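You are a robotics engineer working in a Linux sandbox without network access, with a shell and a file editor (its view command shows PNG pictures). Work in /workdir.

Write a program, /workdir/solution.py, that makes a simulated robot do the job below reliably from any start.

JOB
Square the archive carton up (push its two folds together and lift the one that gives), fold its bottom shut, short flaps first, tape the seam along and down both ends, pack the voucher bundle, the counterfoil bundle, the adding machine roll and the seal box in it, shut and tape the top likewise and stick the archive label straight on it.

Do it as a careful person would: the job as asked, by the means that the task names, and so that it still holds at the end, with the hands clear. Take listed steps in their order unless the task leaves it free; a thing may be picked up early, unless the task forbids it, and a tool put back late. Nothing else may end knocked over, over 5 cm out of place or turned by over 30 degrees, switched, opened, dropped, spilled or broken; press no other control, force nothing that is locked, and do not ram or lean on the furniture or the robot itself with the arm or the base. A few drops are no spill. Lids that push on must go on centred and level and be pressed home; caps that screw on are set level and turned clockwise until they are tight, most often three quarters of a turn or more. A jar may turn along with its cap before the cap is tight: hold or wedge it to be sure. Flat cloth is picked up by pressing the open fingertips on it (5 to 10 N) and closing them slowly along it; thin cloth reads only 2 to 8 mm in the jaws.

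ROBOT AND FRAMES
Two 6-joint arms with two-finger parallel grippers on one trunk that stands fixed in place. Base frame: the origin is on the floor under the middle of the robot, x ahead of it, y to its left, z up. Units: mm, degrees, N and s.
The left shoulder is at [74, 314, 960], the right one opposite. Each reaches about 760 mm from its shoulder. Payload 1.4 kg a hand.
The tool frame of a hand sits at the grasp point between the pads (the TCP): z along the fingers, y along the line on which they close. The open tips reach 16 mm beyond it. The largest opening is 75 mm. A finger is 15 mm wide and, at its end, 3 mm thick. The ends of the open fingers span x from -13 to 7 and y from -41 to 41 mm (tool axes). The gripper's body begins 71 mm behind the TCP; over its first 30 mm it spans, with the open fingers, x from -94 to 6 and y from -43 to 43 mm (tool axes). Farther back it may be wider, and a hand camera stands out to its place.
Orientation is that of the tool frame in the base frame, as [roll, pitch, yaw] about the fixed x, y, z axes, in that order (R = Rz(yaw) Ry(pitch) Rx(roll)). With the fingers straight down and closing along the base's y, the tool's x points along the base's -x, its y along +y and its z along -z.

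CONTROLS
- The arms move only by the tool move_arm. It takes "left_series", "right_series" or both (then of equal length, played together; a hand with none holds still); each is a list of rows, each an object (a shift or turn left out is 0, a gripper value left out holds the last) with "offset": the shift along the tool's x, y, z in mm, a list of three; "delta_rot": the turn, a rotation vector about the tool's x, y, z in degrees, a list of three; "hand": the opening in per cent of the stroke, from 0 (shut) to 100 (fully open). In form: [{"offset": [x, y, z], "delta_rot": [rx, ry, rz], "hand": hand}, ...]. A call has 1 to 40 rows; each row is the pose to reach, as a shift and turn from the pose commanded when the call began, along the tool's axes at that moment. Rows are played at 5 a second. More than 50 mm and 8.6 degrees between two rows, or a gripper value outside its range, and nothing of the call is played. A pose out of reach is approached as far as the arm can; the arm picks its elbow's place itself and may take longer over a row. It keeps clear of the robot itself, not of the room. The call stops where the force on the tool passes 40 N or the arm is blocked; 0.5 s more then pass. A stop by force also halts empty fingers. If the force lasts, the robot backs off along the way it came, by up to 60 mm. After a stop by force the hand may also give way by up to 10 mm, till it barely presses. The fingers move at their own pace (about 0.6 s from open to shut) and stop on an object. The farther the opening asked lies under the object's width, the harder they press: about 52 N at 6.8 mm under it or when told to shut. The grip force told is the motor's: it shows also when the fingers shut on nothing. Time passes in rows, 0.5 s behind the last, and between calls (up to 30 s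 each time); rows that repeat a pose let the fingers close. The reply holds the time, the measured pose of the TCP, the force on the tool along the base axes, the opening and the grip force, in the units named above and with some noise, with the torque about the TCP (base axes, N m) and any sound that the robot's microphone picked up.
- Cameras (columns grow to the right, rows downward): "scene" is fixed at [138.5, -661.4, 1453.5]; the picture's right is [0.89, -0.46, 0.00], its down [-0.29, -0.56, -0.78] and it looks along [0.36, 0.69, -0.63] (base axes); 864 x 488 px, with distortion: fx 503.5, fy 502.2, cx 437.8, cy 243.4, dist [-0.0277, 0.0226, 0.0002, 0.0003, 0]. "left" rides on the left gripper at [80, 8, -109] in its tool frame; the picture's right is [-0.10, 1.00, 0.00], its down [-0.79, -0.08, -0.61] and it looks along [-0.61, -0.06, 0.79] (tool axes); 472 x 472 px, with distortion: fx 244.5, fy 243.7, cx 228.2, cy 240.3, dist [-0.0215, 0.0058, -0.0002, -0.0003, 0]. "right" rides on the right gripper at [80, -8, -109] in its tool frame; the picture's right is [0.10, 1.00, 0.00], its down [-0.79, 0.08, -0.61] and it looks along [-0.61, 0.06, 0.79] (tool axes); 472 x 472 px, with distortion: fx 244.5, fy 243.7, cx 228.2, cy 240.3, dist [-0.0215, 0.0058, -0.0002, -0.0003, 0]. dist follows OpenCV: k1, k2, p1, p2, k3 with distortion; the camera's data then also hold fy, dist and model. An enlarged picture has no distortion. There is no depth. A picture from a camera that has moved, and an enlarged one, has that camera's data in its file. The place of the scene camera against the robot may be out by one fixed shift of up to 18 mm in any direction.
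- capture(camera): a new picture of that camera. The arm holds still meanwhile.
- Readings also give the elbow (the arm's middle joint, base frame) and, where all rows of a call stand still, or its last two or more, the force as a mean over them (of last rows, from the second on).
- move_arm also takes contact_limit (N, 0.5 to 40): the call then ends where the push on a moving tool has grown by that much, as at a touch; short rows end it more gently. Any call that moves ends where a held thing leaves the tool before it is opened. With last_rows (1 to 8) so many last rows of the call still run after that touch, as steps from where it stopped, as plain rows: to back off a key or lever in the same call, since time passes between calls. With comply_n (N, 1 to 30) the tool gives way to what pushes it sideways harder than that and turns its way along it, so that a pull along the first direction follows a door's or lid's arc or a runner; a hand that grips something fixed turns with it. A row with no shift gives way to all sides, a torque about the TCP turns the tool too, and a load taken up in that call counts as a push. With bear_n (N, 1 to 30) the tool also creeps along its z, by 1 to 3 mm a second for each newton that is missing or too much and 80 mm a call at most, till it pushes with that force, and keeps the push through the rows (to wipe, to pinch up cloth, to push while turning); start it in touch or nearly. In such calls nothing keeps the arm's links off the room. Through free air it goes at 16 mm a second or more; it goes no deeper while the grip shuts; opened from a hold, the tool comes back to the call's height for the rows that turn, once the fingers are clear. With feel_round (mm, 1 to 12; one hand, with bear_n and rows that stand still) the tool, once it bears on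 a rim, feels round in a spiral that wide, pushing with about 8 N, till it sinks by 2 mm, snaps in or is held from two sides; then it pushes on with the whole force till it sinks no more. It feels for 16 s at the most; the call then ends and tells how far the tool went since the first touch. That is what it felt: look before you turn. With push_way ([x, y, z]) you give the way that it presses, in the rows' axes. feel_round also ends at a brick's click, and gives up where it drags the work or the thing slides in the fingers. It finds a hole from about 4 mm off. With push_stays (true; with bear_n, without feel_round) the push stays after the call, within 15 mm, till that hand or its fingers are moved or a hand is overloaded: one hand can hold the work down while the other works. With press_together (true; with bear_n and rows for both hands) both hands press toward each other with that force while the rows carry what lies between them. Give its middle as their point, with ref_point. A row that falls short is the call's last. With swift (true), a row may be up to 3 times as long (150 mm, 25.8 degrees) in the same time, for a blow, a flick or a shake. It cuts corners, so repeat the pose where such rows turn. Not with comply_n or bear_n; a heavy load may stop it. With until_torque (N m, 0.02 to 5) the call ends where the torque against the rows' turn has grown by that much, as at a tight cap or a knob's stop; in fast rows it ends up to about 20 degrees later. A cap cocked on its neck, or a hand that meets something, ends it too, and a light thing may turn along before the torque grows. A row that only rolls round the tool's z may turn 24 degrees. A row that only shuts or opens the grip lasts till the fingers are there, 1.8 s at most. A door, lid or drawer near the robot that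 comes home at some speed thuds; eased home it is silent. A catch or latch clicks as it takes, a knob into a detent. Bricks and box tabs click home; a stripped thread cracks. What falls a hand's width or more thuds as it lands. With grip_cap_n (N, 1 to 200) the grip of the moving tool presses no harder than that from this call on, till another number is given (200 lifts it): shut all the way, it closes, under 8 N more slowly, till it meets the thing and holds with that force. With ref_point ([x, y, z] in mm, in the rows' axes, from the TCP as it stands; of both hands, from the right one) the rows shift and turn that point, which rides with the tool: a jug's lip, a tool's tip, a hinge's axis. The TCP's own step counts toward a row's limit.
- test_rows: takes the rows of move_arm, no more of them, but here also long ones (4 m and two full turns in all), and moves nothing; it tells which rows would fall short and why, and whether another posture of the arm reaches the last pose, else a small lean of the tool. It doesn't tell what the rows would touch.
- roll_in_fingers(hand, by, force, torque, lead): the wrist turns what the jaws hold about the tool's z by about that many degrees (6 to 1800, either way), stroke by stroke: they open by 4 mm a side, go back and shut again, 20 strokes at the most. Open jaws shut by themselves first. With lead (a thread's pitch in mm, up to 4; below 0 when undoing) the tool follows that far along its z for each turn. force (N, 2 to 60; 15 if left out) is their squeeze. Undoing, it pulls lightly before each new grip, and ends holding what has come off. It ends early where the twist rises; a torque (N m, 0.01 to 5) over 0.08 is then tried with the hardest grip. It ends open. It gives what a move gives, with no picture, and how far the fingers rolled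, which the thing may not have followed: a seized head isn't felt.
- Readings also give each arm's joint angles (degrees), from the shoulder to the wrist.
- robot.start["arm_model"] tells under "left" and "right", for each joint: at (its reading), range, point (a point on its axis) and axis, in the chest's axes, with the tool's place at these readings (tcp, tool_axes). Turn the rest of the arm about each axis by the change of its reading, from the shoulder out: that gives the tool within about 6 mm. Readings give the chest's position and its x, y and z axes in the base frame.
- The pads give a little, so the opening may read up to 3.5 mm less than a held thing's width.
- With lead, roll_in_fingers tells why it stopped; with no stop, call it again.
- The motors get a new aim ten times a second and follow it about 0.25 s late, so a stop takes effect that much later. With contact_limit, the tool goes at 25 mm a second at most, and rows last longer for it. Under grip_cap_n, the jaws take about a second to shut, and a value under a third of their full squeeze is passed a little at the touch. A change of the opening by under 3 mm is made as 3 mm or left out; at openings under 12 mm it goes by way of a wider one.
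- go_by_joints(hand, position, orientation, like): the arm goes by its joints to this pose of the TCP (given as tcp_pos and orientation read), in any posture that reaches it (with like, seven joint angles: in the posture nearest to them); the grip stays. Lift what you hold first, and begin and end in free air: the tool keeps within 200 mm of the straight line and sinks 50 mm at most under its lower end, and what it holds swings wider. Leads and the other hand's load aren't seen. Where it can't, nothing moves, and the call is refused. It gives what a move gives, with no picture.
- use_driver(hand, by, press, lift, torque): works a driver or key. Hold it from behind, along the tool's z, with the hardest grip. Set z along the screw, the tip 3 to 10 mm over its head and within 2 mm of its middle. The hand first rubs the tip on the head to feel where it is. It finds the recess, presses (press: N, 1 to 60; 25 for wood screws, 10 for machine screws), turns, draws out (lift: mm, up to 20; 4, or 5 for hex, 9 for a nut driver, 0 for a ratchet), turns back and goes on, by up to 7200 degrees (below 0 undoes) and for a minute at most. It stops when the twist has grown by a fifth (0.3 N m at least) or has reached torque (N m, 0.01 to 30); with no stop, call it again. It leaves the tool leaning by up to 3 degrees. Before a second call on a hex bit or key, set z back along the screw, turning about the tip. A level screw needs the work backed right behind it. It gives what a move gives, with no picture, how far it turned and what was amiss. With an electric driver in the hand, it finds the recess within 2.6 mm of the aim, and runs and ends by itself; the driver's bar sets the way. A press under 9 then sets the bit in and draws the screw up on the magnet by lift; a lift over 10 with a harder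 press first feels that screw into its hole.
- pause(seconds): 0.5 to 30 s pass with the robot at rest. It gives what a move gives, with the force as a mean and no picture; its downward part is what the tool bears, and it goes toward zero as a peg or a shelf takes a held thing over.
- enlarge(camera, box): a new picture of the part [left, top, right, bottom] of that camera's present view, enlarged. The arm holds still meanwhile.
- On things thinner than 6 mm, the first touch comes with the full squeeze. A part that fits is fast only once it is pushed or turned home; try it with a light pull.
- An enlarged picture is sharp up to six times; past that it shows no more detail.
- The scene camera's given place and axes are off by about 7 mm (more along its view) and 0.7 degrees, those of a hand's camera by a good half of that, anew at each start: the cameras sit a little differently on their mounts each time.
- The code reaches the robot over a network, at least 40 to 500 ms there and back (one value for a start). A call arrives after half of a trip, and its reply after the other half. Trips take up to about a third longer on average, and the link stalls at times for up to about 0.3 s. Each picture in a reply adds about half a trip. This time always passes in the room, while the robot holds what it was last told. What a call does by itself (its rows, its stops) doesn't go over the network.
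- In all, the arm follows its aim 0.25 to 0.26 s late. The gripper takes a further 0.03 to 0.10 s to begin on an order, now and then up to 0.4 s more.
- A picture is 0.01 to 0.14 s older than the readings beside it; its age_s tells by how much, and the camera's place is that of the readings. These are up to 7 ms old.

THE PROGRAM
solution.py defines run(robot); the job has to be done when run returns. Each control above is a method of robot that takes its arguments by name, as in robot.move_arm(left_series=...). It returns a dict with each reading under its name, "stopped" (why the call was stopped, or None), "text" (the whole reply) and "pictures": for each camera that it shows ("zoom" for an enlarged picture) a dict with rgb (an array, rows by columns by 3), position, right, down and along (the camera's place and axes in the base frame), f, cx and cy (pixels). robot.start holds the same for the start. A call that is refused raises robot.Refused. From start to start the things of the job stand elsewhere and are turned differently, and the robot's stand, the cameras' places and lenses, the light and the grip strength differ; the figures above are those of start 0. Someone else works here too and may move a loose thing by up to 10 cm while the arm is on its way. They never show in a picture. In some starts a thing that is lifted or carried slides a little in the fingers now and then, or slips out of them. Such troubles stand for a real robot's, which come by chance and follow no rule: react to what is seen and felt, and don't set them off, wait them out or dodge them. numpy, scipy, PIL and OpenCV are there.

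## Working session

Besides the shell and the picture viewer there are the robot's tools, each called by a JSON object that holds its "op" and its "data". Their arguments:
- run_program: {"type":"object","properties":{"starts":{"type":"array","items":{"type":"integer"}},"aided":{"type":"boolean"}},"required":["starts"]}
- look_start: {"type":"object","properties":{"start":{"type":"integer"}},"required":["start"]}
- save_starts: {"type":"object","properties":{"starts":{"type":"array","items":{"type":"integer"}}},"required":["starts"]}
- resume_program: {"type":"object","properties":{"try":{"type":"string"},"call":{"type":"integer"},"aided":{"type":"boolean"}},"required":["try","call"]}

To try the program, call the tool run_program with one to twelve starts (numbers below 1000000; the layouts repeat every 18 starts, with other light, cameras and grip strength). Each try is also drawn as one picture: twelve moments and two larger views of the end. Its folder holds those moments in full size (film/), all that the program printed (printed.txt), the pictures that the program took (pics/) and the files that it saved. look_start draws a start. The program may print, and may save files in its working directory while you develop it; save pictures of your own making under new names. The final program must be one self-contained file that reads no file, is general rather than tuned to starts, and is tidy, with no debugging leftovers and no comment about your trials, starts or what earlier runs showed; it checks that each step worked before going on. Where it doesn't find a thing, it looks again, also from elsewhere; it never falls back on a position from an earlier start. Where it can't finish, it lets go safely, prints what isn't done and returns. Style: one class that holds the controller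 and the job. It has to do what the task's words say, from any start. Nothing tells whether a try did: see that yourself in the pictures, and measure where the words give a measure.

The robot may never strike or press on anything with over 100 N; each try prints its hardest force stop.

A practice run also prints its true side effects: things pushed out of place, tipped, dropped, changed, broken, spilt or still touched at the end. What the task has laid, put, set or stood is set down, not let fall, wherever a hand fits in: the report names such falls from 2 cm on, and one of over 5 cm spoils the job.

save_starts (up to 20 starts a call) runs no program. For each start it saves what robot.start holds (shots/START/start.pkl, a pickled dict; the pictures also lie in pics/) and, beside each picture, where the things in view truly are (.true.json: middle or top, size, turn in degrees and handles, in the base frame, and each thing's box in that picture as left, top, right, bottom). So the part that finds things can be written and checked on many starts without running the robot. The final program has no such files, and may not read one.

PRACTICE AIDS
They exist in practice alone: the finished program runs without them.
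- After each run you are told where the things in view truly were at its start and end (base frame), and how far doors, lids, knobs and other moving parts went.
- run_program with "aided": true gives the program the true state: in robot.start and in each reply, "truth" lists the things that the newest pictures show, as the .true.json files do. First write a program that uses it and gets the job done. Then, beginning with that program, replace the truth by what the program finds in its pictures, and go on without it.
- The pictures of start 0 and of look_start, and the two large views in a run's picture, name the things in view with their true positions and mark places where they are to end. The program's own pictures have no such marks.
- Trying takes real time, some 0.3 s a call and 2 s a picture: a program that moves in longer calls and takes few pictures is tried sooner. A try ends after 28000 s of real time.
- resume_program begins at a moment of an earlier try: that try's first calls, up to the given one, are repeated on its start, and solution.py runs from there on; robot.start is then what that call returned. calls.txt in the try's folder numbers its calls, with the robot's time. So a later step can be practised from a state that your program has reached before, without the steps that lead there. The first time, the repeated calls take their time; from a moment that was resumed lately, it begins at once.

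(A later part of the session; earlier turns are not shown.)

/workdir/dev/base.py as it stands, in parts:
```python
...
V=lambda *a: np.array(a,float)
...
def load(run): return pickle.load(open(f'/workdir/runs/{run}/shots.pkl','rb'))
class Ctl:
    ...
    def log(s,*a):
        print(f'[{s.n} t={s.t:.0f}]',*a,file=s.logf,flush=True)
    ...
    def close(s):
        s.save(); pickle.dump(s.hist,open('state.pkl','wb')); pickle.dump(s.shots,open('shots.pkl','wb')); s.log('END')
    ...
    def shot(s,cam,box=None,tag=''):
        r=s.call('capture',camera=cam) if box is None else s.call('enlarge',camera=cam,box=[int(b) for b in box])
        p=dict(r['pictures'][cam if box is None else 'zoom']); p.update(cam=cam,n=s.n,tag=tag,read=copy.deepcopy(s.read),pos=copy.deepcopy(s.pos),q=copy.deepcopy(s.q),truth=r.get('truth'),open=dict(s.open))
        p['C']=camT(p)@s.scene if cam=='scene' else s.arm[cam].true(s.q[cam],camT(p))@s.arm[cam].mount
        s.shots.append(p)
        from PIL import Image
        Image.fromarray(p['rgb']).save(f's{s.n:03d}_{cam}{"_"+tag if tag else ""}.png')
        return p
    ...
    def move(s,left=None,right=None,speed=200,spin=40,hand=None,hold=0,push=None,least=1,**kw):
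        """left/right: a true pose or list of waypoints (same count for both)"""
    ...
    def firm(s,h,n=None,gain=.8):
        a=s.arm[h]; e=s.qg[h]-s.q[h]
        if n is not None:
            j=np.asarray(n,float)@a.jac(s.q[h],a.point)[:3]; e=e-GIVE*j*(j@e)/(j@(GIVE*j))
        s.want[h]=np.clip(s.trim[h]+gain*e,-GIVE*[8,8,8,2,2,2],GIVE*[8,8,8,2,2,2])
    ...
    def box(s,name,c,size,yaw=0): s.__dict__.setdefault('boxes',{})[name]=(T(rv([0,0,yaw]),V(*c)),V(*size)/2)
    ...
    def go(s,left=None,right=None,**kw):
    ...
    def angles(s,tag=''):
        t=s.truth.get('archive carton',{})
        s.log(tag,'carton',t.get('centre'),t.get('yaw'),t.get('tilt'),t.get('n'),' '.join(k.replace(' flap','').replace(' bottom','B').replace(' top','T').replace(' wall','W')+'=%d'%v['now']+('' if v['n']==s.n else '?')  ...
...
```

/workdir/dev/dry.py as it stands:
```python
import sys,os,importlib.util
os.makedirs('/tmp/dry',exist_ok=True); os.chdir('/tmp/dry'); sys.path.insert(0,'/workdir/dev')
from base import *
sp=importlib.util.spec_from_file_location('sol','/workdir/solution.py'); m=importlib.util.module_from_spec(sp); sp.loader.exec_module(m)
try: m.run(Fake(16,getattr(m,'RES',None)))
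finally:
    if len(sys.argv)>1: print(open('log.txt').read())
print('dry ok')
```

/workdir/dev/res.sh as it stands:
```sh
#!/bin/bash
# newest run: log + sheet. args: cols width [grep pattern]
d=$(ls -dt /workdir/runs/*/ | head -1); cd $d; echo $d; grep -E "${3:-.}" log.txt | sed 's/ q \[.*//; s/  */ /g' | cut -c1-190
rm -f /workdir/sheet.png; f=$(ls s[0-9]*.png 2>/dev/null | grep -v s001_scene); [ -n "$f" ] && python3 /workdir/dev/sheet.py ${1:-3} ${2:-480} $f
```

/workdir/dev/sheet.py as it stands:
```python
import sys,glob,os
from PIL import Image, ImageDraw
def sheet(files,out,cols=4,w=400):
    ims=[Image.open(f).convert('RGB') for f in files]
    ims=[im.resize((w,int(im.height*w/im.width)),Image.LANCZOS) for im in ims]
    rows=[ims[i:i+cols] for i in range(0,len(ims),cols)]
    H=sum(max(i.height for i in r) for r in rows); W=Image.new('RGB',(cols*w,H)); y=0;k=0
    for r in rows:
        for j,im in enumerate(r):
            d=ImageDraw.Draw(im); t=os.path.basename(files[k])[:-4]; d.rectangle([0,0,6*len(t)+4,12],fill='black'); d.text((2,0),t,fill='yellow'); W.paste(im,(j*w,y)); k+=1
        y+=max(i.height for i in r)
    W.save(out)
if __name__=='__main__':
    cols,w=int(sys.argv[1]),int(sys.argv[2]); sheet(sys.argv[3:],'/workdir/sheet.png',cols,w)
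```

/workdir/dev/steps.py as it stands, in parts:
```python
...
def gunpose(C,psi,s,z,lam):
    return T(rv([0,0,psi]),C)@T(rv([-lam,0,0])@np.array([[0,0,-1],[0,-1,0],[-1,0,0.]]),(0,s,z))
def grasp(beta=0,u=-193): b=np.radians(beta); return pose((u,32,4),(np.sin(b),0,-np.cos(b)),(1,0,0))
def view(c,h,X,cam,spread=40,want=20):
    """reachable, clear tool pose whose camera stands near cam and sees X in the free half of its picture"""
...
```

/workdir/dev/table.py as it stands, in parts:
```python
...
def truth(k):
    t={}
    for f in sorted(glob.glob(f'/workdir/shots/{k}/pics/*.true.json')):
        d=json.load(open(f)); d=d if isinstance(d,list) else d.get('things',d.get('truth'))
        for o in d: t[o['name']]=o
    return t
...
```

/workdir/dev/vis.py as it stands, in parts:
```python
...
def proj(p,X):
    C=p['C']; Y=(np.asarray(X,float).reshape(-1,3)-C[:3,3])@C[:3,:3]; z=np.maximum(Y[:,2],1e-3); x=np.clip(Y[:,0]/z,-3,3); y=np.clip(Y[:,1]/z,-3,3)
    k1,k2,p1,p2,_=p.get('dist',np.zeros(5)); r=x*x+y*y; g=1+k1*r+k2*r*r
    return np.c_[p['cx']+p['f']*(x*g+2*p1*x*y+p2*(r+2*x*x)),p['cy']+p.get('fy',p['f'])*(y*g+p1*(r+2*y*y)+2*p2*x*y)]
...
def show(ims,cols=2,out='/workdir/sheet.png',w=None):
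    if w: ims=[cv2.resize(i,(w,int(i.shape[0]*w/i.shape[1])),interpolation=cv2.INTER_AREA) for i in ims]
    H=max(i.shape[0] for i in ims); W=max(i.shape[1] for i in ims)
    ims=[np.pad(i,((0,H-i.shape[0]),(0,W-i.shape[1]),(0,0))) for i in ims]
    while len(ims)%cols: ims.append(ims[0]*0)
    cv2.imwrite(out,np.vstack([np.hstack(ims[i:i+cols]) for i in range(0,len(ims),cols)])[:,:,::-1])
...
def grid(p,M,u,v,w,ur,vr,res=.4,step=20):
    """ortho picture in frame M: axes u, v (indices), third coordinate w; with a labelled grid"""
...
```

View /workdir/sheet.png

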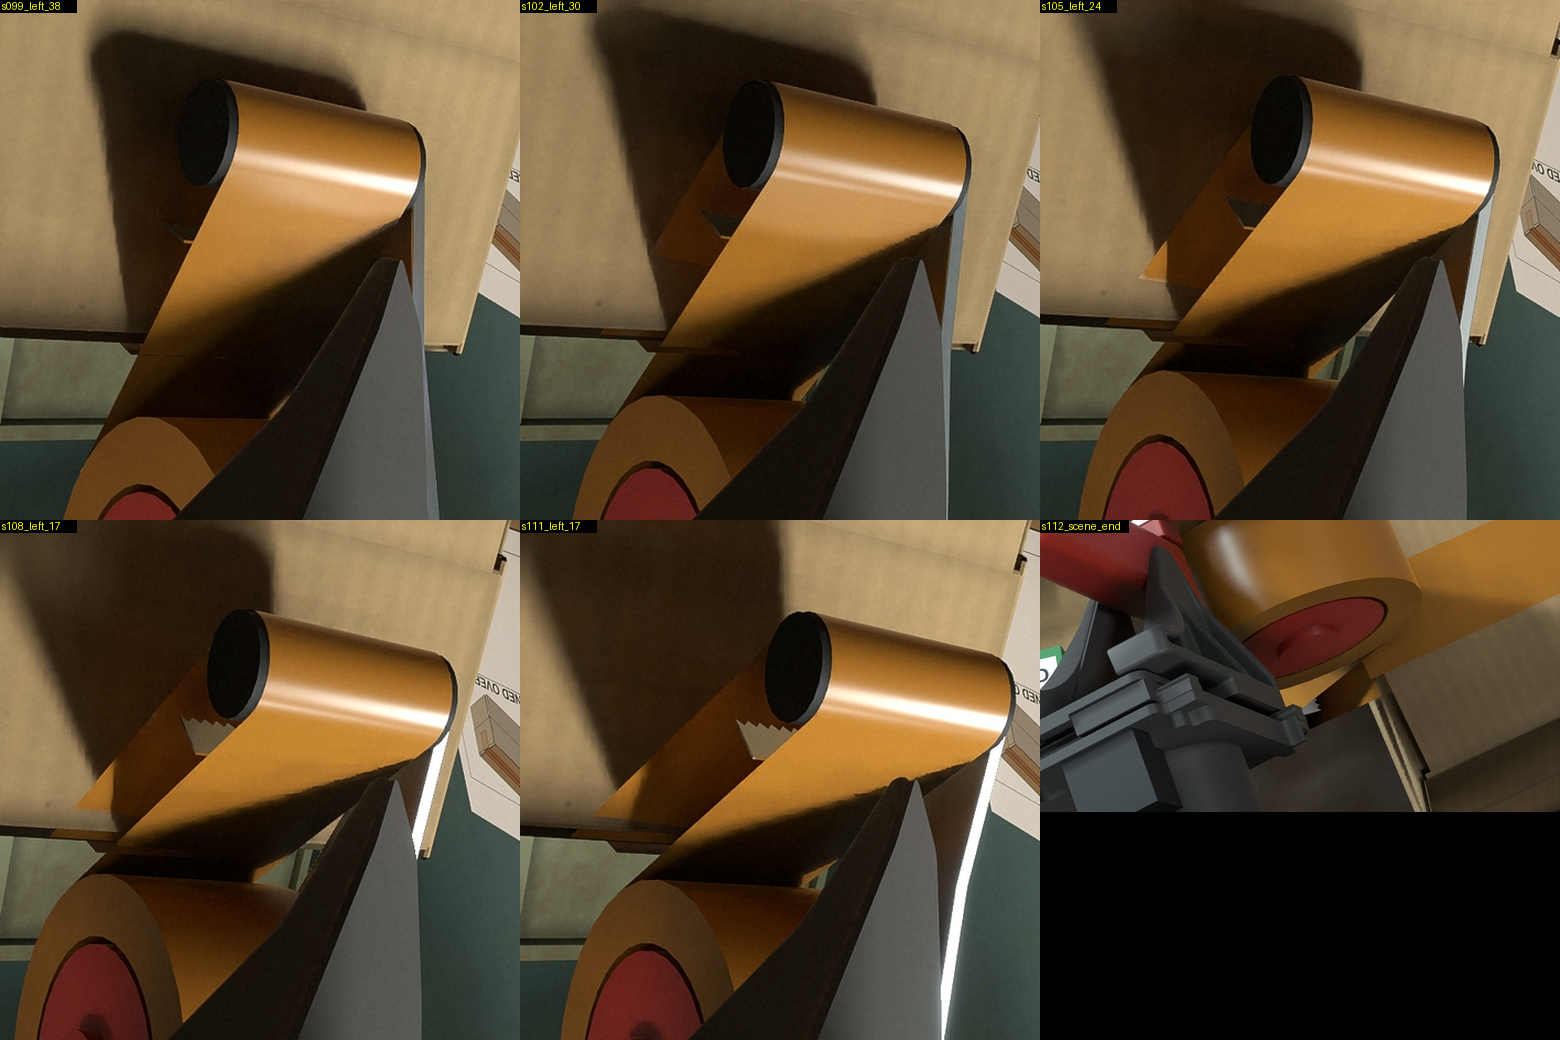

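```bash
cd /workdir; cat > /tmp/m.py <<'E'
import sys; sys.path.insert(0,'/workdir/dev')
from steps import *
S=[p for p in load('049_start16') if p['tag'] in('38','30','24','17')]
k=S[0]['rgb'].shape[0]/520; print(S[0]['rgb'].shape)
GT=grasp(); obs=[]; o2=[];o3=[]
for p,b,r in zip(S,[(164,223),(701-520,208),(1228-1040,196),(180,716-520),(735-520,719-520)],[(207,133),(752-520,134),(1280-1040,130),(237,666-520),(796-520,668-520)]):
    G=p['pos']['right']@inv(GT); q=dict(p,C=inv(G)@p['C']); obs.append((q,np.array(b)*k)); o2.append((q,np.array(r)*k))
    print(p['tag'],q['C'][:3,3])
print(tri(obs)); print(tri(o2))
for (q,b),(_,r) in zip(obs,o2):
    print(onz(q,b,26)[0]-onz(q,r,26)[0],onz(q,r,26)[0])
S=load('008_start16'); G0=T(np.array([[0,1,0],[-1,0,0],[0,0,1]]),(510,-613,791))
ims=[]
for p in S:
    if p['cam']=='right' and p['n'] in (16,19):
        ims+= [grid(p,G0,0,1,w,(-170,30),(-40,120),.3,10) for w in (26,-27)]
show(ims,2)
E
python3 /tmp/m.py
```

```text
(472, 472, 3)
38 [-129.4 -236.7  153.4]
30 [ -90.3 -250.6  152.8]
24 [ -63.5 -256.5  153. ]
17 [ -27.8 -259.3  153.7]
17 [ -28.9 -248.1  155.8]
(array([-9.6, 23.8, 17.7]), [np.float64(2.9), np.float64(3.4), np.float64(1.1), np.float64(3.3), np.float64(6.8)])
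(array([ 1.1, -2.7, 18.7]), [np.float64(3.9), np.float64(2.1), np.float64(1.5), np.float64(2.6), np.float64(8.2)])
[-11.3  22.8  -0. ] [ -5.7 -13.8  26. ]
[-10.3  23.6  -0. ] [ -3.3 -15.6  26. ]
[-10.9  22.5   0. ] [ -2.  -16.5  26. ]
[-10.3  23.7   0. ] [ -0.2 -15.4  26. ]
[-10.1  23.4   0. ] [ -1.2 -19.2  26. ]
```

View /workdir/sheet.png

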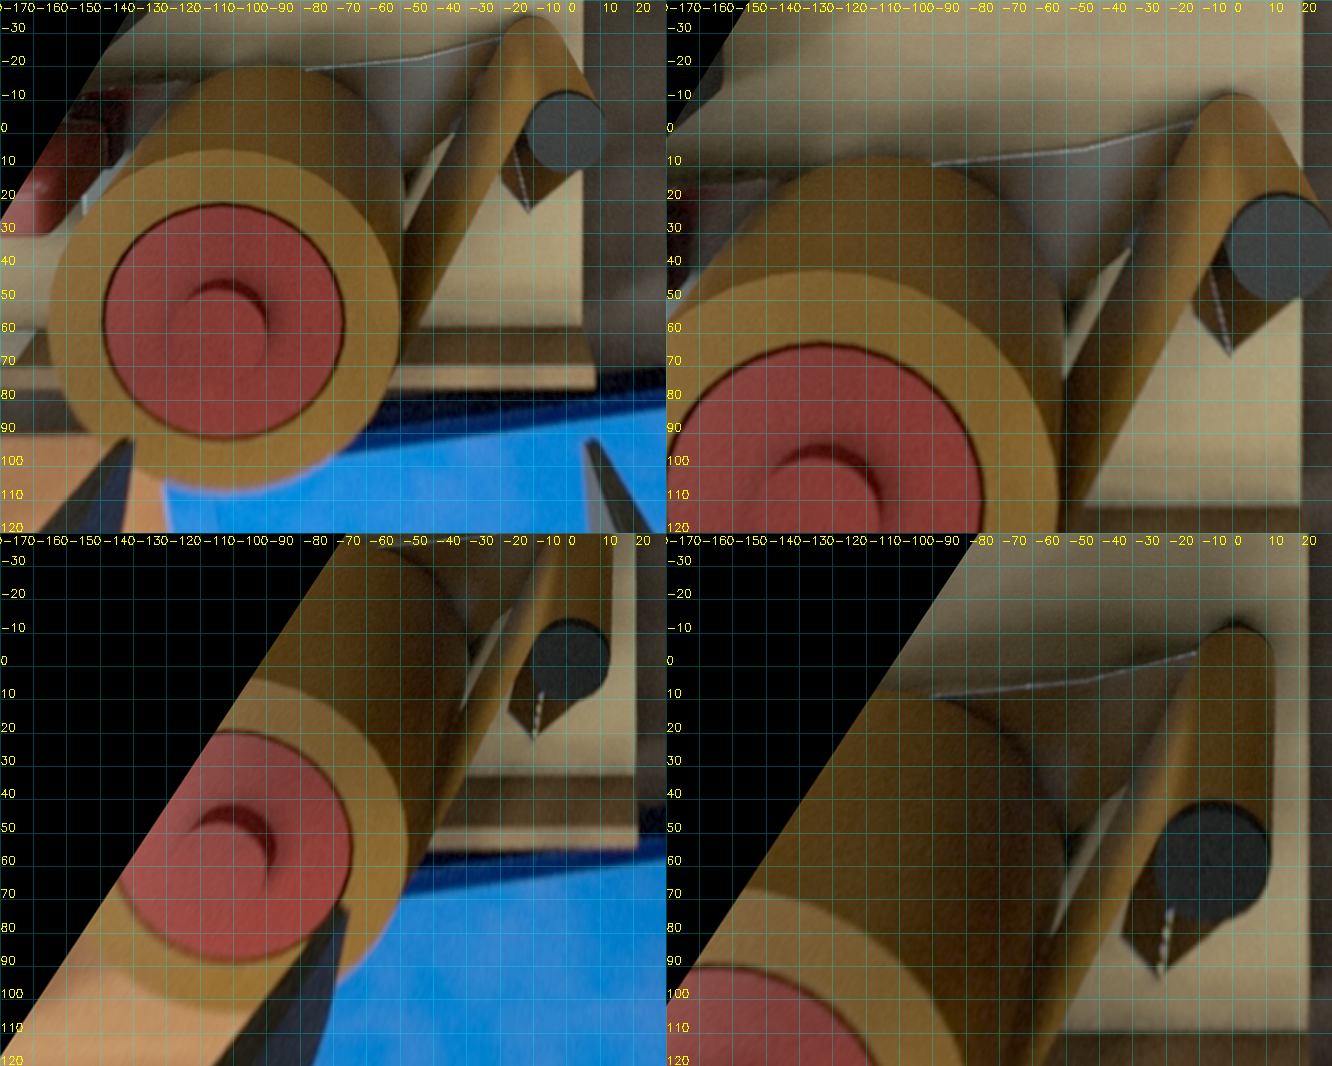

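```bash
cd /workdir
cat > solution.py <<'E'
import sys
sys.path.insert(0,'/workdir/dev')
from steps import *
RES=('046_start16',89)
def run(robot):
    c=Ctl(robot,RES)
    try:
        X=V(400,95,900); C=V(418,-27,0); GT=grasp()
        c.box('carton',(418,-27,835),(160,232,170))
        c.go(left=view(c,'left',X,(235,150,930),25))
        def see(t):
            p=c.shot('left'); u=proj(p,X)[0]; os.remove(f's{c.n:03d}_left.png'); c.shot('left',np.clip([u[0]-70,u[1]-70,u[0]+70,u[1]+70],0,472),t)
        def to(s,z,lam,F=(0,0,0),look=True):
            c.firm('right'); c.move(right=gunpose(C,0,s,z,lam)@GT,speed=30,spin=12,least=3,push={'right':F})
            M=c.pos['right']@inv(GT); c.log((s,z,lam),'roller',M[:3,3]-C,'u',M[:3,0]*57.3,'F',c.force['right']); c.angles()
            if look: see(f'{s}_{z}_{lam}')
        to(110,934,42); to(128,934,42,look=False); to(138,915,38,look=False); to(137,888,34); to(135,886,22); to(135,886,14); to(135,884,6); to(140,876,10); to(160,900,20)
    finally: c.close()
E
python3 dev/dry.py v 2>&1 | grep -E "NEAR|dry|Error"
```

```text
[90 t=4] NEAR right carton 4
[94 t=7] NEAR hands 4
[95 t=8] NEAR right carton -14
[95 t=8] NEAR hands -1
[98 t=10] NEAR right carton -20
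[98 t=10] NEAR hands 0
[101 t=12] NEAR right carton -22
[104 t=14] NEAR right carton -24
[107 t=16] NEAR right carton -23
[110 t=17] NEAR right carton -16
[110 t=17] NEAR hands 3
dry ok
```

```bash
cd /workdir; sed -i 's/(235,150,930),25)/(225,175,915),20,35)/' solution.py; python3 dev/dry.py v 2>&1 | grep -E "NEAR h|dry|Error"
```

```text
dry ok
```

{"op": "resume_program", "data": {"try": "046_start16", "call": 89, "aided": true}}

```text
start 16: the program ran to its end; ended at 282 s after 24 calls; force stops 0; side effects: tape gun is still touched; picture: runs/050_start16/film.png
truly, at the start (base frame, mm): archive carton middle [480.0, -10.0, 752.0], turned -90.0 degrees; voucher bundle middle [394.0, 282.0, 776.0], turned -99.0 degrees; archive carton inside top [440.0, -10.0, 828.0], turned -90.0 degrees; counterfoil bundle middle [590.0, 251.0, 774.0], turned -99.0 degrees; adding machine roll middle [499.0, 310.0, 781.0], turned -99.0 degrees; seal box middle [485.0, 223.0, 777.0], turned -99.0 degrees; archive label middle [413.0, -400.0, 837.0], turned -90.0 degrees; label feeder middle [439.0, -400.0, 799.0], turned -90.0 degrees; tape board middle [495.0, -470.0, 764.0], turned -90.0 degrees; red tape gun middle [559.0, -472.0, 791.0], turned -90.0 degrees; archive carton right bottom flap middle [400.0, -195.0, 754.0], turned to -0.0 degrees (shut 90.0, open 0.0); archive carton back bottom flap middle [396.0, -160.0, 761.0], turned to 0.0 degrees (shut 90.0, open 0.0); goods board middle [495.0, 266.0, 764.0], turned -99.0 degrees; archive carton back wall middle [480.0, -160.0, 761.0], turned to 178.0 degrees (shut 90.0, open 0.0)
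truly, at the end (base frame, mm): archive carton middle [342.0, -29.0, 871.0], turned -88.0 degrees; voucher bundle middle [394.0, 282.0, 776.0], turned -99.0 degrees; archive carton inside top [418.0, -27.0, 911.0], turned -88.0 degrees; counterfoil bundle middle [590.0, 251.0, 774.0], turned -99.0 degrees; adding machine roll middle [499.0, 310.0, 781.0], turned -99.0 degrees; seal box middle [485.0, 223.0, 777.0], turned -99.0 degrees; archive label middle [413.0, -400.0, 837.0], turned -90.0 degrees; red tape gun middle [419.0, 131.0, 1046.0], turned -86.0 degrees; archive carton left wall middle [416.0, 82.0, 871.0], turned to 87.7 degrees (shut 90.0, open 0.0); archive carton left bottom flap middle [415.0, 44.0, 912.0], turned to 91.7 degrees (shut 90.0, open 0.0); archive carton left top flap middle [416.0, 82.0, 792.0], turned to -0.0 degrees (shut 90.0, open 0.0); archive carton front bottom flap middle [380.0, -28.0, 917.0], turned to 90.3 degrees (shut 90.0, open 0.0); archive carton back bottom flap middle [457.0, -31.0, 917.0], turned to 90.3 degrees (shut 90.0, open 0.0); archive carton front top flap middle [342.0, -29.0, 788.0], turned to 1.4 degrees (shut 90.0, open 0.0); goods board middle [495.0, 266.0, 764.0], turned -99.0 degrees; archive carton back wall middle [495.0, -30.0, 871.0], turned to 92.3 degrees (shut 90.0, open 0.0)
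truly, parts that move: archive carton right bottom flap turns from 90 (shut) to 0 (open) degrees: -0 at the start, -0 to 90.4 on the way, 90.4 at the end; archive carton back bottom flap turns from 90 (shut) to 0 (open) degrees: 0 at the start, 0 to 90.3 on the way, 90.3 at the end; archive carton back wall turns from 90 (shut) to 0 (open) degrees: 178 at the start, 92.3 to 178 on the way, 92.3 at the end; archive carton left bottom flap turns from 90 (shut) to 0 (open) degrees: 91.7 at the start, 91.7 to 91.7 on the way, 91.7 at the end; archive carton front bottom flap turns from 90 (shut) to 0 (open) degrees: 90.4 at the start, 90.3 to 90.4 on the way, 90.3 at the end; archive carton left wall turns from 90 (shut) to 0 (open) degrees: 87.7 at the start, 87.7 to 87.7 on the way, 87.7 at the end; archive carton left top flap turns from 90 (shut) to 0 (open) degrees: -0 at the start, -0 to -0 on the way, -0 at the end; archive carton front top flap turns from 90 (shut) to 0 (open) degrees: 1.4 at the start, 1.4 to 1.4 on the way, 1.4 at the end
```

```bash
cd /workdir; bash dev/res.sh 4 400 | grep -v NEAR | cut -c1-110
```

```text
/workdir/runs/050_start16/
[91 t=257] (110, 934, 42) roller [ -3.4 98.4 944.3] u [ -1.3 -39.3 -41.6] F [ 0.7 0.5 -3.3]
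[91 t=257] carton [341.0, -27.0, 871.0] -89.0 90 91 backB=90 backT=0? backW=92 frontB=90 frontT=1 leftB=91 lef
[94 t=260] (128, 934, 42) roller [ -0.3 122.3 936.4] u [ -0.6 -38.9 -42. ] F [-2.4 -6. -5.1]
[94 t=260] carton [341.0, -27.0, 871.0] -89.0 90 94 backB=90 backT=0? backW=92 frontB=90 frontT=1 leftB=91 lef
[95 t=262] (138, 915, 38) roller [ 0.2 137.6 908.8] u [ -0.2 -35.7 -44.8] F [ 1. 0.6 -4.8]
[95 t=262] carton [341.0, -27.0, 871.0] -89.0 90 95 backB=90 backT=0? backW=92 frontB=90 frontT=1 leftB=91 lef
[96 t=263] (137, 888, 34) roller [ -1.3 136.9 887.3] u [ 0.3 -32.4 -47.3] F [ 1.1 3. -3.9]
[96 t=263] carton [341.0, -27.0, 871.0] -89.0 90 96 backB=90 backT=0? backW=92 frontB=90 frontT=1 leftB=91 lef
[99 t=267] (135, 886, 22) roller [ -0.7 135.5 888.7] u [ -0.1 -21.2 -53.2] F [ 1.2 4. -4.2]
[99 t=267] carton [341.0, -27.0, 871.0] -89.0 90 99 backB=90 backT=0? backW=92 frontB=90 frontT=1 leftB=91 lef
[102 t=271] move_arm ['heard: snap']
[102 t=271] (135, 886, 14) roller [ -0.8 135.7 885.1] u [ 0.1 -13.9 -55.6] F [-0.7 -1. -4.3]
[102 t=271] carton [342.0, -28.0, 871.0] -89.0 90 102 backB=90 backT=0? backW=92 frontB=90 frontT=1 leftB=91 l
[105 t=274] (135, 884, 6) roller [ 1.3 137.6 887.8] u [ 0.3 -5.1 -57.1] F [ 0.9 2.6 -4.5]
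[105 t=274] carton [342.0, -28.0, 871.0] -89.0 90 105 backB=90 backT=0? backW=92 frontB=90 frontT=1 leftB=91 l
[108 t=277] (140, 876, 10) roller [ 1.1 141.8 881.3] u [ 0.5 -8.8 -56.6] F [-1.6 -3. -3.4]
[108 t=277] carton [342.0, -29.0, 871.0] -88.0 90 108 backB=90 backT=0? backW=92 frontB=90 frontT=1 leftB=91 l
[111 t=281] (160, 900, 20) roller [ 1.1 154.4 897.4] u [ -0.1 -20.3 -53.6] F [-0.2 -1.5 -4.2]
[111 t=281] carton [342.0, -29.0, 871.0] -88.0 90 111 backB=90 backT=0? backW=92 frontB=90 frontT=1 leftB=91 l
[113 t=281] END
```

View /workdir/sheet.png

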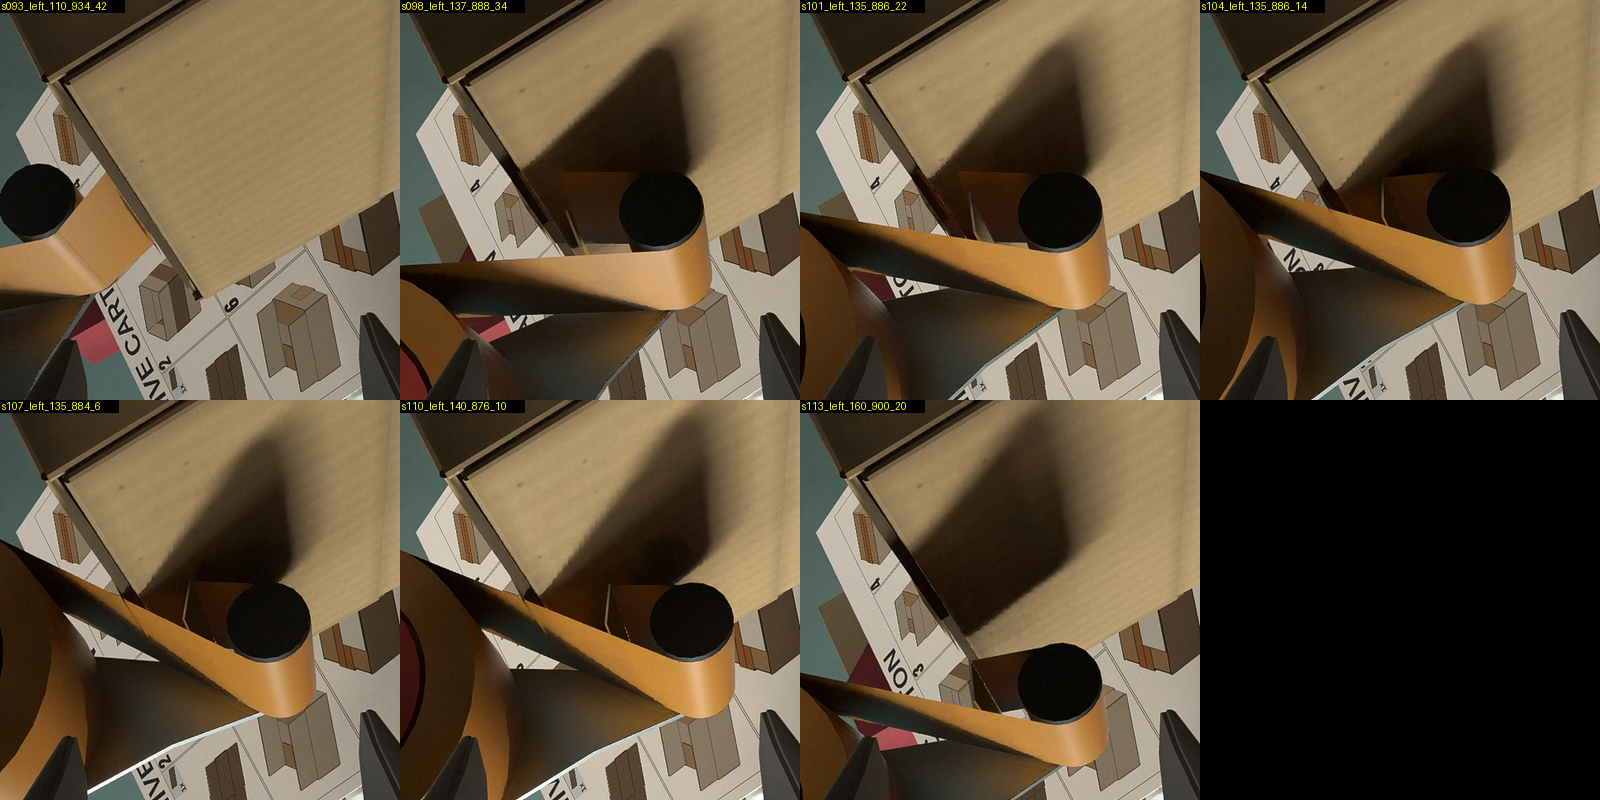

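```bash
cd /workdir
cat > solution.py <<'E'
import sys
sys.path.insert(0,'/workdir/dev')
from steps import *
RES=('050_start16',111)
def run(robot):
    c=Ctl(robot,RES)
    try:
        X=V(418,85,900); C=V(418,-27,0); GT=grasp()
        def see(t,r=50):
            p=c.shot('left'); u=proj(p,X)[0]; os.remove(f's{c.n:03d}_left.png'); c.shot('left',np.clip([u[0]-r,u[1]-r,u[0]+r,u[1]+r],0,472),t)
        c.move(right=[gunpose(C,0,150,950,15)@GT,gunpose(C,0,-100,960,0)@GT],speed=100)
        see('a')
        c.go(left=view(c,'left',X,(330,260,950),25)); see('b')
        X=V(620,0,900); c.go(left=view(c,'left',V(690,0,880),(520,150,1020),35)); c.shot('left')
    finally: c.close()
E
python3 dev/dry.py v 2>&1 | grep -E "NEAR|dry|Error"; python3 - <<'E'
import cv2,numpy as np
ims=[cv2.imread(f'/workdir/runs/050_start16/{f}') for f in ('s098_left_137_888_34.png','s101_left_135_886_22.png','s104_left_135_886_14.png','s113_left_160_900_20.png')]
ims=[cv2.resize((255*(i[100:400,100:400]/255.)**.5).astype(np.uint8),(400,400)) for i in ims]
cv2.imwrite('/workdir/sheet.png',np.hstack(ims))
E
```

```text
dry ok
```

View /workdir/sheet.png

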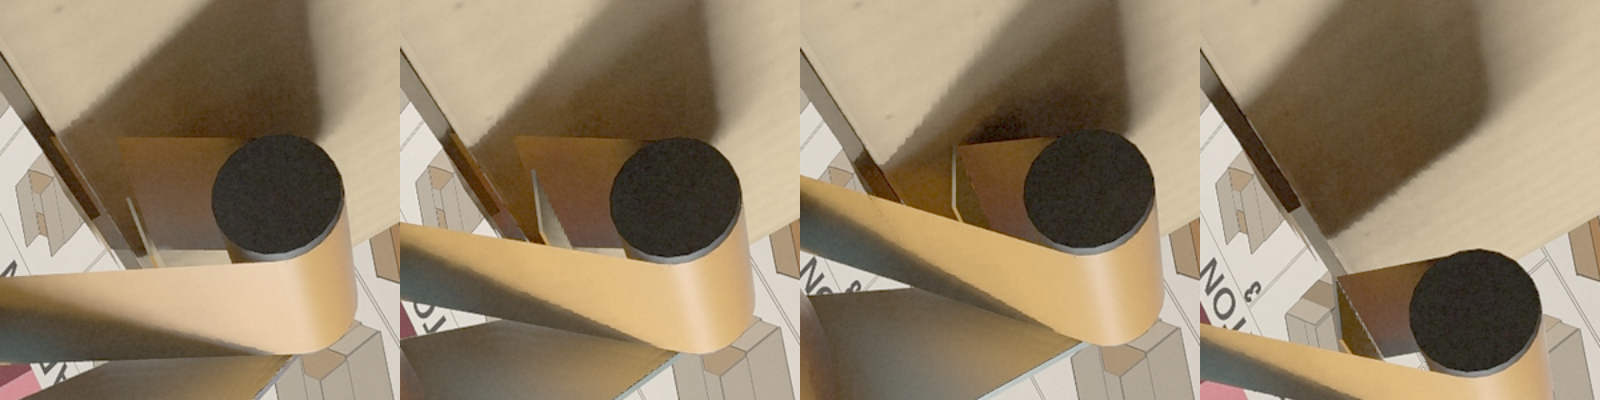

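{"op": "resume_program", "data": {"try": "050_start16", "call": 111, "aided": true}}

```text
start 16: the program ran to its end; ended at 298 s after 8 calls; force stops 0; side effects: tape gun is still touched; picture: runs/051_start16/film.png
truly, at the start (base frame, mm): archive carton middle [480.0, -10.0, 752.0], turned -90.0 degrees; voucher bundle middle [394.0, 282.0, 776.0], turned -99.0 degrees; archive carton inside top [440.0, -10.0, 828.0], turned -90.0 degrees; counterfoil bundle middle [590.0, 251.0, 774.0], turned -99.0 degrees; adding machine roll middle [499.0, 310.0, 781.0], turned -99.0 degrees; seal box middle [485.0, 223.0, 777.0], turned -99.0 degrees; archive label middle [413.0, -400.0, 837.0], turned -90.0 degrees; label feeder middle [439.0, -400.0, 799.0], turned -90.0 degrees; tape board middle [495.0, -470.0, 764.0], turned -90.0 degrees; red tape gun middle [559.0, -472.0, 791.0], turned -90.0 degrees; archive carton right bottom flap middle [400.0, -195.0, 754.0], turned to -0.0 degrees (shut 90.0, open 0.0); archive carton back bottom flap middle [396.0, -160.0, 761.0], turned to 0.0 degrees (shut 90.0, open 0.0); goods board middle [495.0, 266.0, 764.0], turned -99.0 degrees; archive carton back wall middle [480.0, -160.0, 761.0], turned to 178.0 degrees (shut 90.0, open 0.0)
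truly, at the end (base frame, mm): archive carton middle [342.0, -29.0, 871.0], turned -88.0 degrees; archive carton inside top [418.0, -27.0, 911.0], turned -88.0 degrees; counterfoil bundle middle [590.0, 251.0, 774.0], turned -99.0 degrees; adding machine roll middle [499.0, 310.0, 781.0], turned -99.0 degrees; seal box middle [485.0, 223.0, 777.0], turned -99.0 degrees; archive label middle [413.0, -400.0, 837.0], turned -90.0 degrees; red tape gun middle [418.0, -176.0, 1096.0], turned -76.0 degrees; archive carton back wall middle [495.0, -30.0, 871.0], turned to 92.3 degrees (shut 90.0, open 0.0); archive carton back bottom flap middle [457.0, -31.0, 917.0], turned to 90.3 degrees (shut 90.0, open 0.0); archive carton left bottom flap middle [415.0, 44.0, 912.0], turned to 91.7 degrees (shut 90.0, open 0.0); archive carton left wall middle [416.0, 82.0, 871.0], turned to 87.7 degrees (shut 90.0, open 0.0); archive carton back top flap middle [495.0, -30.0, 788.0], turned to 0.6 degrees (shut 90.0, open 0.0); archive carton front bottom flap middle [380.0, -28.0, 917.0], turned to 90.3 degrees (shut 90.0, open 0.0); archive carton right bottom flap middle [422.0, -103.0, 913.0], turned to 90.4 degrees (shut 90.0, open 0.0); archive carton left top flap middle [416.0, 82.0, 792.0], turned to -0.0 degrees (shut 90.0, open 0.0); carton leaflet middle [745.0, -100.0, 883.0], turned -90.0 degrees
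truly, parts that move: archive carton right bottom flap turns from 90 (shut) to 0 (open) degrees: -0 at the start, -0 to 90.4 on the way, 90.4 at the end; archive carton back bottom flap turns from 90 (shut) to 0 (open) degrees: 0 at the start, 0 to 90.3 on the way, 90.3 at the end; archive carton back wall turns from 90 (shut) to 0 (open) degrees: 178 at the start, 92.3 to 178 on the way, 92.3 at the end; archive carton left bottom flap turns from 90 (shut) to 0 (open) degrees: 91.7 at the start, 91.7 to 91.7 on the way, 91.7 at the end; archive carton left wall turns from 90 (shut) to 0 (open) degrees: 87.7 at the start, 87.7 to 87.7 on the way, 87.7 at the end; archive carton front bottom flap turns from 90 (shut) to 0 (open) degrees: 90.4 at the start, 90.3 to 90.4 on the way, 90.3 at the end; archive carton left top flap turns from 90 (shut) to 0 (open) degrees: -0 at the start, -0 to -0 on the way, -0 at the end; archive carton front top flap turns from 90 (shut) to 0 (open) degrees: 1.4 at the start, 1.4 to 1.4 on the way, 1.4 at the end
```

```bash
cd /workdir; bash dev/res.sh 3 520 | grep -v NEAR | cut -c1-110
```

```text
/workdir/runs/051_start16/
[119 t=297] END
```

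View /workdir/sheet.png

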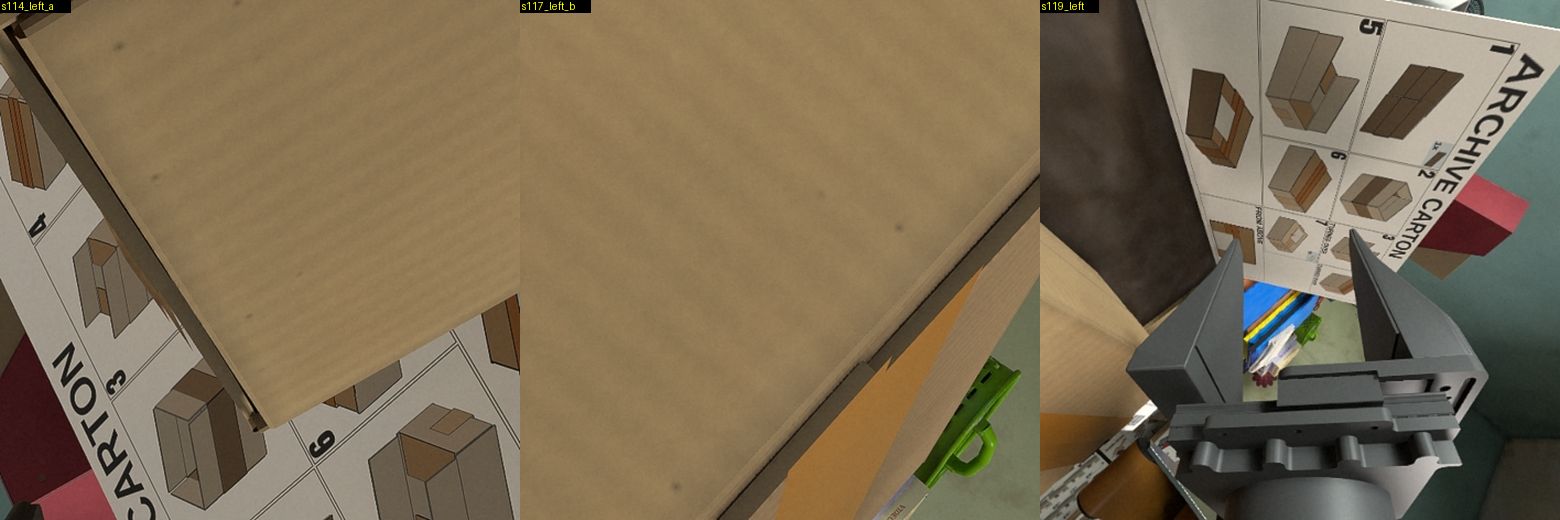

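```bash
cd /workdir
cat > solution.py <<'E'
import sys
sys.path.insert(0,'/workdir/dev')
from steps import *
RES=('050_start16',90)
def run(robot):
    c=Ctl(robot,RES)
    try:
        X=V(410,80,895); C=V(418,-27,0); GT=grasp()
        def see(t):
            p=c.shot('left'); u=proj(p,X)[0]; os.remove(f's{c.n:03d}_left.png'); c.shot('left',np.clip([u[0]-60,u[1]-60,u[0]+60,u[1]+60],0,472),t)
        def to(s,z,lam,F=(0,0,0),look=False):
            c.firm('right'); c.move(right=gunpose(C,0,s,z,lam)@GT,speed=20,spin=12,least=3,push={'right':F})
            M=c.pos['right']@inv(GT); c.log((s,z,lam),'roller',M[:3,3]-C,'u',M[:3,0]*57.3,'box',c.truth['archive carton']['centre'])
            if look: see(f'{s}_{z}_{lam}')
        to(110,934,42); to(128,934,42); to(132,920,44); to(130,914,44); to(122,912,44); to(116,900,44); to(110,888,44,look=True); to(104,876,44); to(99,868,44,look=True)
        to(99,868,36); to(101,868,30,look=True); to(130,900,30); to(120,950,15); to(0,960,0,look=True)
    finally: c.close()
E
python3 dev/dry.py v 2>&1 | grep -E "NEAR h|dry|Error"
```

```text
dry ok
```

{"op": "resume_program", "data": {"try": "050_start16", "call": 90, "aided": true}}

```text
start 16: the program ran to its end; ended at 299 s after 23 calls; force stops 0; side effects: tape gun is still touched; picture: runs/052_start16/film.png
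truly, at the start (base frame, mm): archive carton middle [480.0, -10.0, 752.0], turned -90.0 degrees; voucher bundle middle [394.0, 282.0, 776.0], turned -99.0 degrees; archive carton inside top [440.0, -10.0, 828.0], turned -90.0 degrees; counterfoil bundle middle [590.0, 251.0, 774.0], turned -99.0 degrees; adding machine roll middle [499.0, 310.0, 781.0], turned -99.0 degrees; seal box middle [485.0, 223.0, 777.0], turned -99.0 degrees; archive label middle [413.0, -400.0, 837.0], turned -90.0 degrees; label feeder middle [439.0, -400.0, 799.0], turned -90.0 degrees; tape board middle [495.0, -470.0, 764.0], turned -90.0 degrees; red tape gun middle [559.0, -472.0, 791.0], turned -90.0 degrees; archive carton right bottom flap middle [400.0, -195.0, 754.0], turned to -0.0 degrees (shut 90.0, open 0.0); archive carton back bottom flap middle [396.0, -160.0, 761.0], turned to 0.0 degrees (shut 90.0, open 0.0); goods board middle [495.0, 266.0, 764.0], turned -99.0 degrees; archive carton back wall middle [480.0, -160.0, 761.0], turned to 178.0 degrees (shut 90.0, open 0.0)
truly, at the end (base frame, mm): archive carton middle [341.0, -59.0, 871.0], turned -87.0 degrees; voucher bundle middle [394.0, 282.0, 776.0], turned -99.0 degrees; counterfoil bundle middle [590.0, 251.0, 774.0], turned -99.0 degrees; adding machine roll middle [499.0, 310.0, 781.0], turned -99.0 degrees; seal box middle [485.0, 223.0, 777.0], turned -99.0 degrees; archive label middle [413.0, -400.0, 837.0], turned -90.0 degrees; red tape gun middle [415.0, -75.0, 1095.0], turned -39.0 degrees; archive carton left wall middle [413.0, 53.0, 871.0], turned to 87.7 degrees (shut 90.0, open 0.0); archive carton left bottom flap middle [413.0, 15.0, 912.0], turned to 91.6 degrees (shut 90.0, open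 0.0); archive carton left top flap middle [413.0, 53.0, 792.0], turned to -0.0 degrees (shut 90.0, open 0.0); archive carton front bottom flap middle [379.0, -57.0, 917.0], turned to 90.3 degrees (shut 90.0, open 0.0); archive carton back bottom flap middle [457.0, -59.0, 917.0], turned to 90.2 degrees (shut 90.0, open 0.0); goods board middle [495.0, 266.0, 764.0], turned -99.0 degrees; archive carton front top flap middle [342.0, -59.0, 788.0], turned to 1.3 degrees (shut 90.0, open 0.0); archive carton back wall middle [495.0, -58.0, 871.0], turned to 92.3 degrees (shut 90.0, open 0.0); stationery drawer middle [464.0, -50.0, 637.0], slid to 0.0 (shut 0.0, open 270.0)
truly, parts that move: archive carton right bottom flap turns from 90 (shut) to 0 (open) degrees: -0 at the start, -0 to 90.4 on the way, 90.2 at the end; archive carton back bottom flap turns from 90 (shut) to 0 (open) degrees: 0 at the start, 0 to 90.3 on the way, 90.2 at the end; archive carton back wall turns from 90 (shut) to 0 (open) degrees: 178 at the start, 92.3 to 178 on the way, 92.3 at the end; archive carton left bottom flap turns from 90 (shut) to 0 (open) degrees: 91.7 at the start, 91.6 to 91.7 on the way, 91.6 at the end; archive carton left wall turns from 90 (shut) to 0 (open) degrees: 87.7 at the start, 87.7 to 87.7 on the way, 87.7 at the end; archive carton front bottom flap turns from 90 (shut) to 0 (open) degrees: 90.4 at the start, 90.3 to 90.4 on the way, 90.3 at the end; archive carton left top flap turns from 90 (shut) to 0 (open) degrees: -0 at the start, -0 to -0 on the way, -0 at the end; archive carton front top flap turns from 90 (shut) to 0 (open) degrees: 1.4 at the start, 1.3 to 1.4 on the way, 1.3 at the end
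```

```bash
cd /workdir; bash dev/res.sh 4 400 | grep -v NEAR | cut -c1-130
```

```text
/workdir/runs/052_start16/
[91 t=257] (110, 934, 42) roller [ -3.8 98.2 942.8] u [ -1.5 -39.6 -41.4] box [341.0, -27.0, 871.0]
[92 t=259] (128, 934, 42) roller [ 0.5 123.9 937.7] u [ -0.3 -38.4 -42.5] box [341.0, -27.0, 871.0]
[93 t=261] (132, 920, 44) roller [ 1.1 131.5 920.5] u [ 0.2 -39.8 -41.2] box [341.0, -27.0, 871.0]
[94 t=263] (130, 914, 44) roller [ 0.5 130.1 908.6] u [ 0. -40.2 -40.8] box [341.0, -27.0, 871.0]
[95 t=264] (122, 912, 44) roller [ -1.5 122.3 911.2] u [ 0. -39.9 -41.1] box [341.0, -31.0, 871.0]
[96 t=266] (116, 900, 44) roller [ -2. 117.4 900.1] u [ -0.1 -39.9 -41.1] box [341.0, -35.0, 871.0]
[97 t=267] (110, 888, 44) roller [ 0.7 110.8 887.4] u [ 0.3 -39.4 -41.6] box [341.0, -43.0, 871.0]
[100 t=270] (104, 876, 44) roller [ -1.1 104.7 876.2] u [ 0.1 -39.6 -41.4] box [341.0, -49.0, 871.0]
[101 t=272] (99, 868, 44) roller [ -0.1 99.3 869.2] u [ -0.2 -39.7 -41.4] box [341.0, -54.0, 871.0]
[104 t=276] (99, 868, 36) roller [ -0.4 97.2 866.4] u [ -0.1 -34. -46.1] box [341.0, -58.0, 871.0]
[105 t=278] (101, 868, 30) roller [ 0.7 98.9 870.3] u [ 0. -28.8 -49.5] box [341.0, -59.0, 871.0]
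[108 t=282] (130, 900, 30) roller [ 0.5 128.5 904.9] u [ -0.1 -28. -50. ] box [341.0, -59.0, 871.0]
[109 t=287] (120, 950, 15) roller [ -0.3 118.4 947.4] u [ -0.1 -15.8 -55.1] box [341.0, -59.0, 871.0]
[111 t=298] (0, 960, 0) roller [ -3.4 -1.7 955.4] u [ -0.3 -0.5 -57.3] box [341.0, -59.0, 871.0]
[113 t=298] END
```

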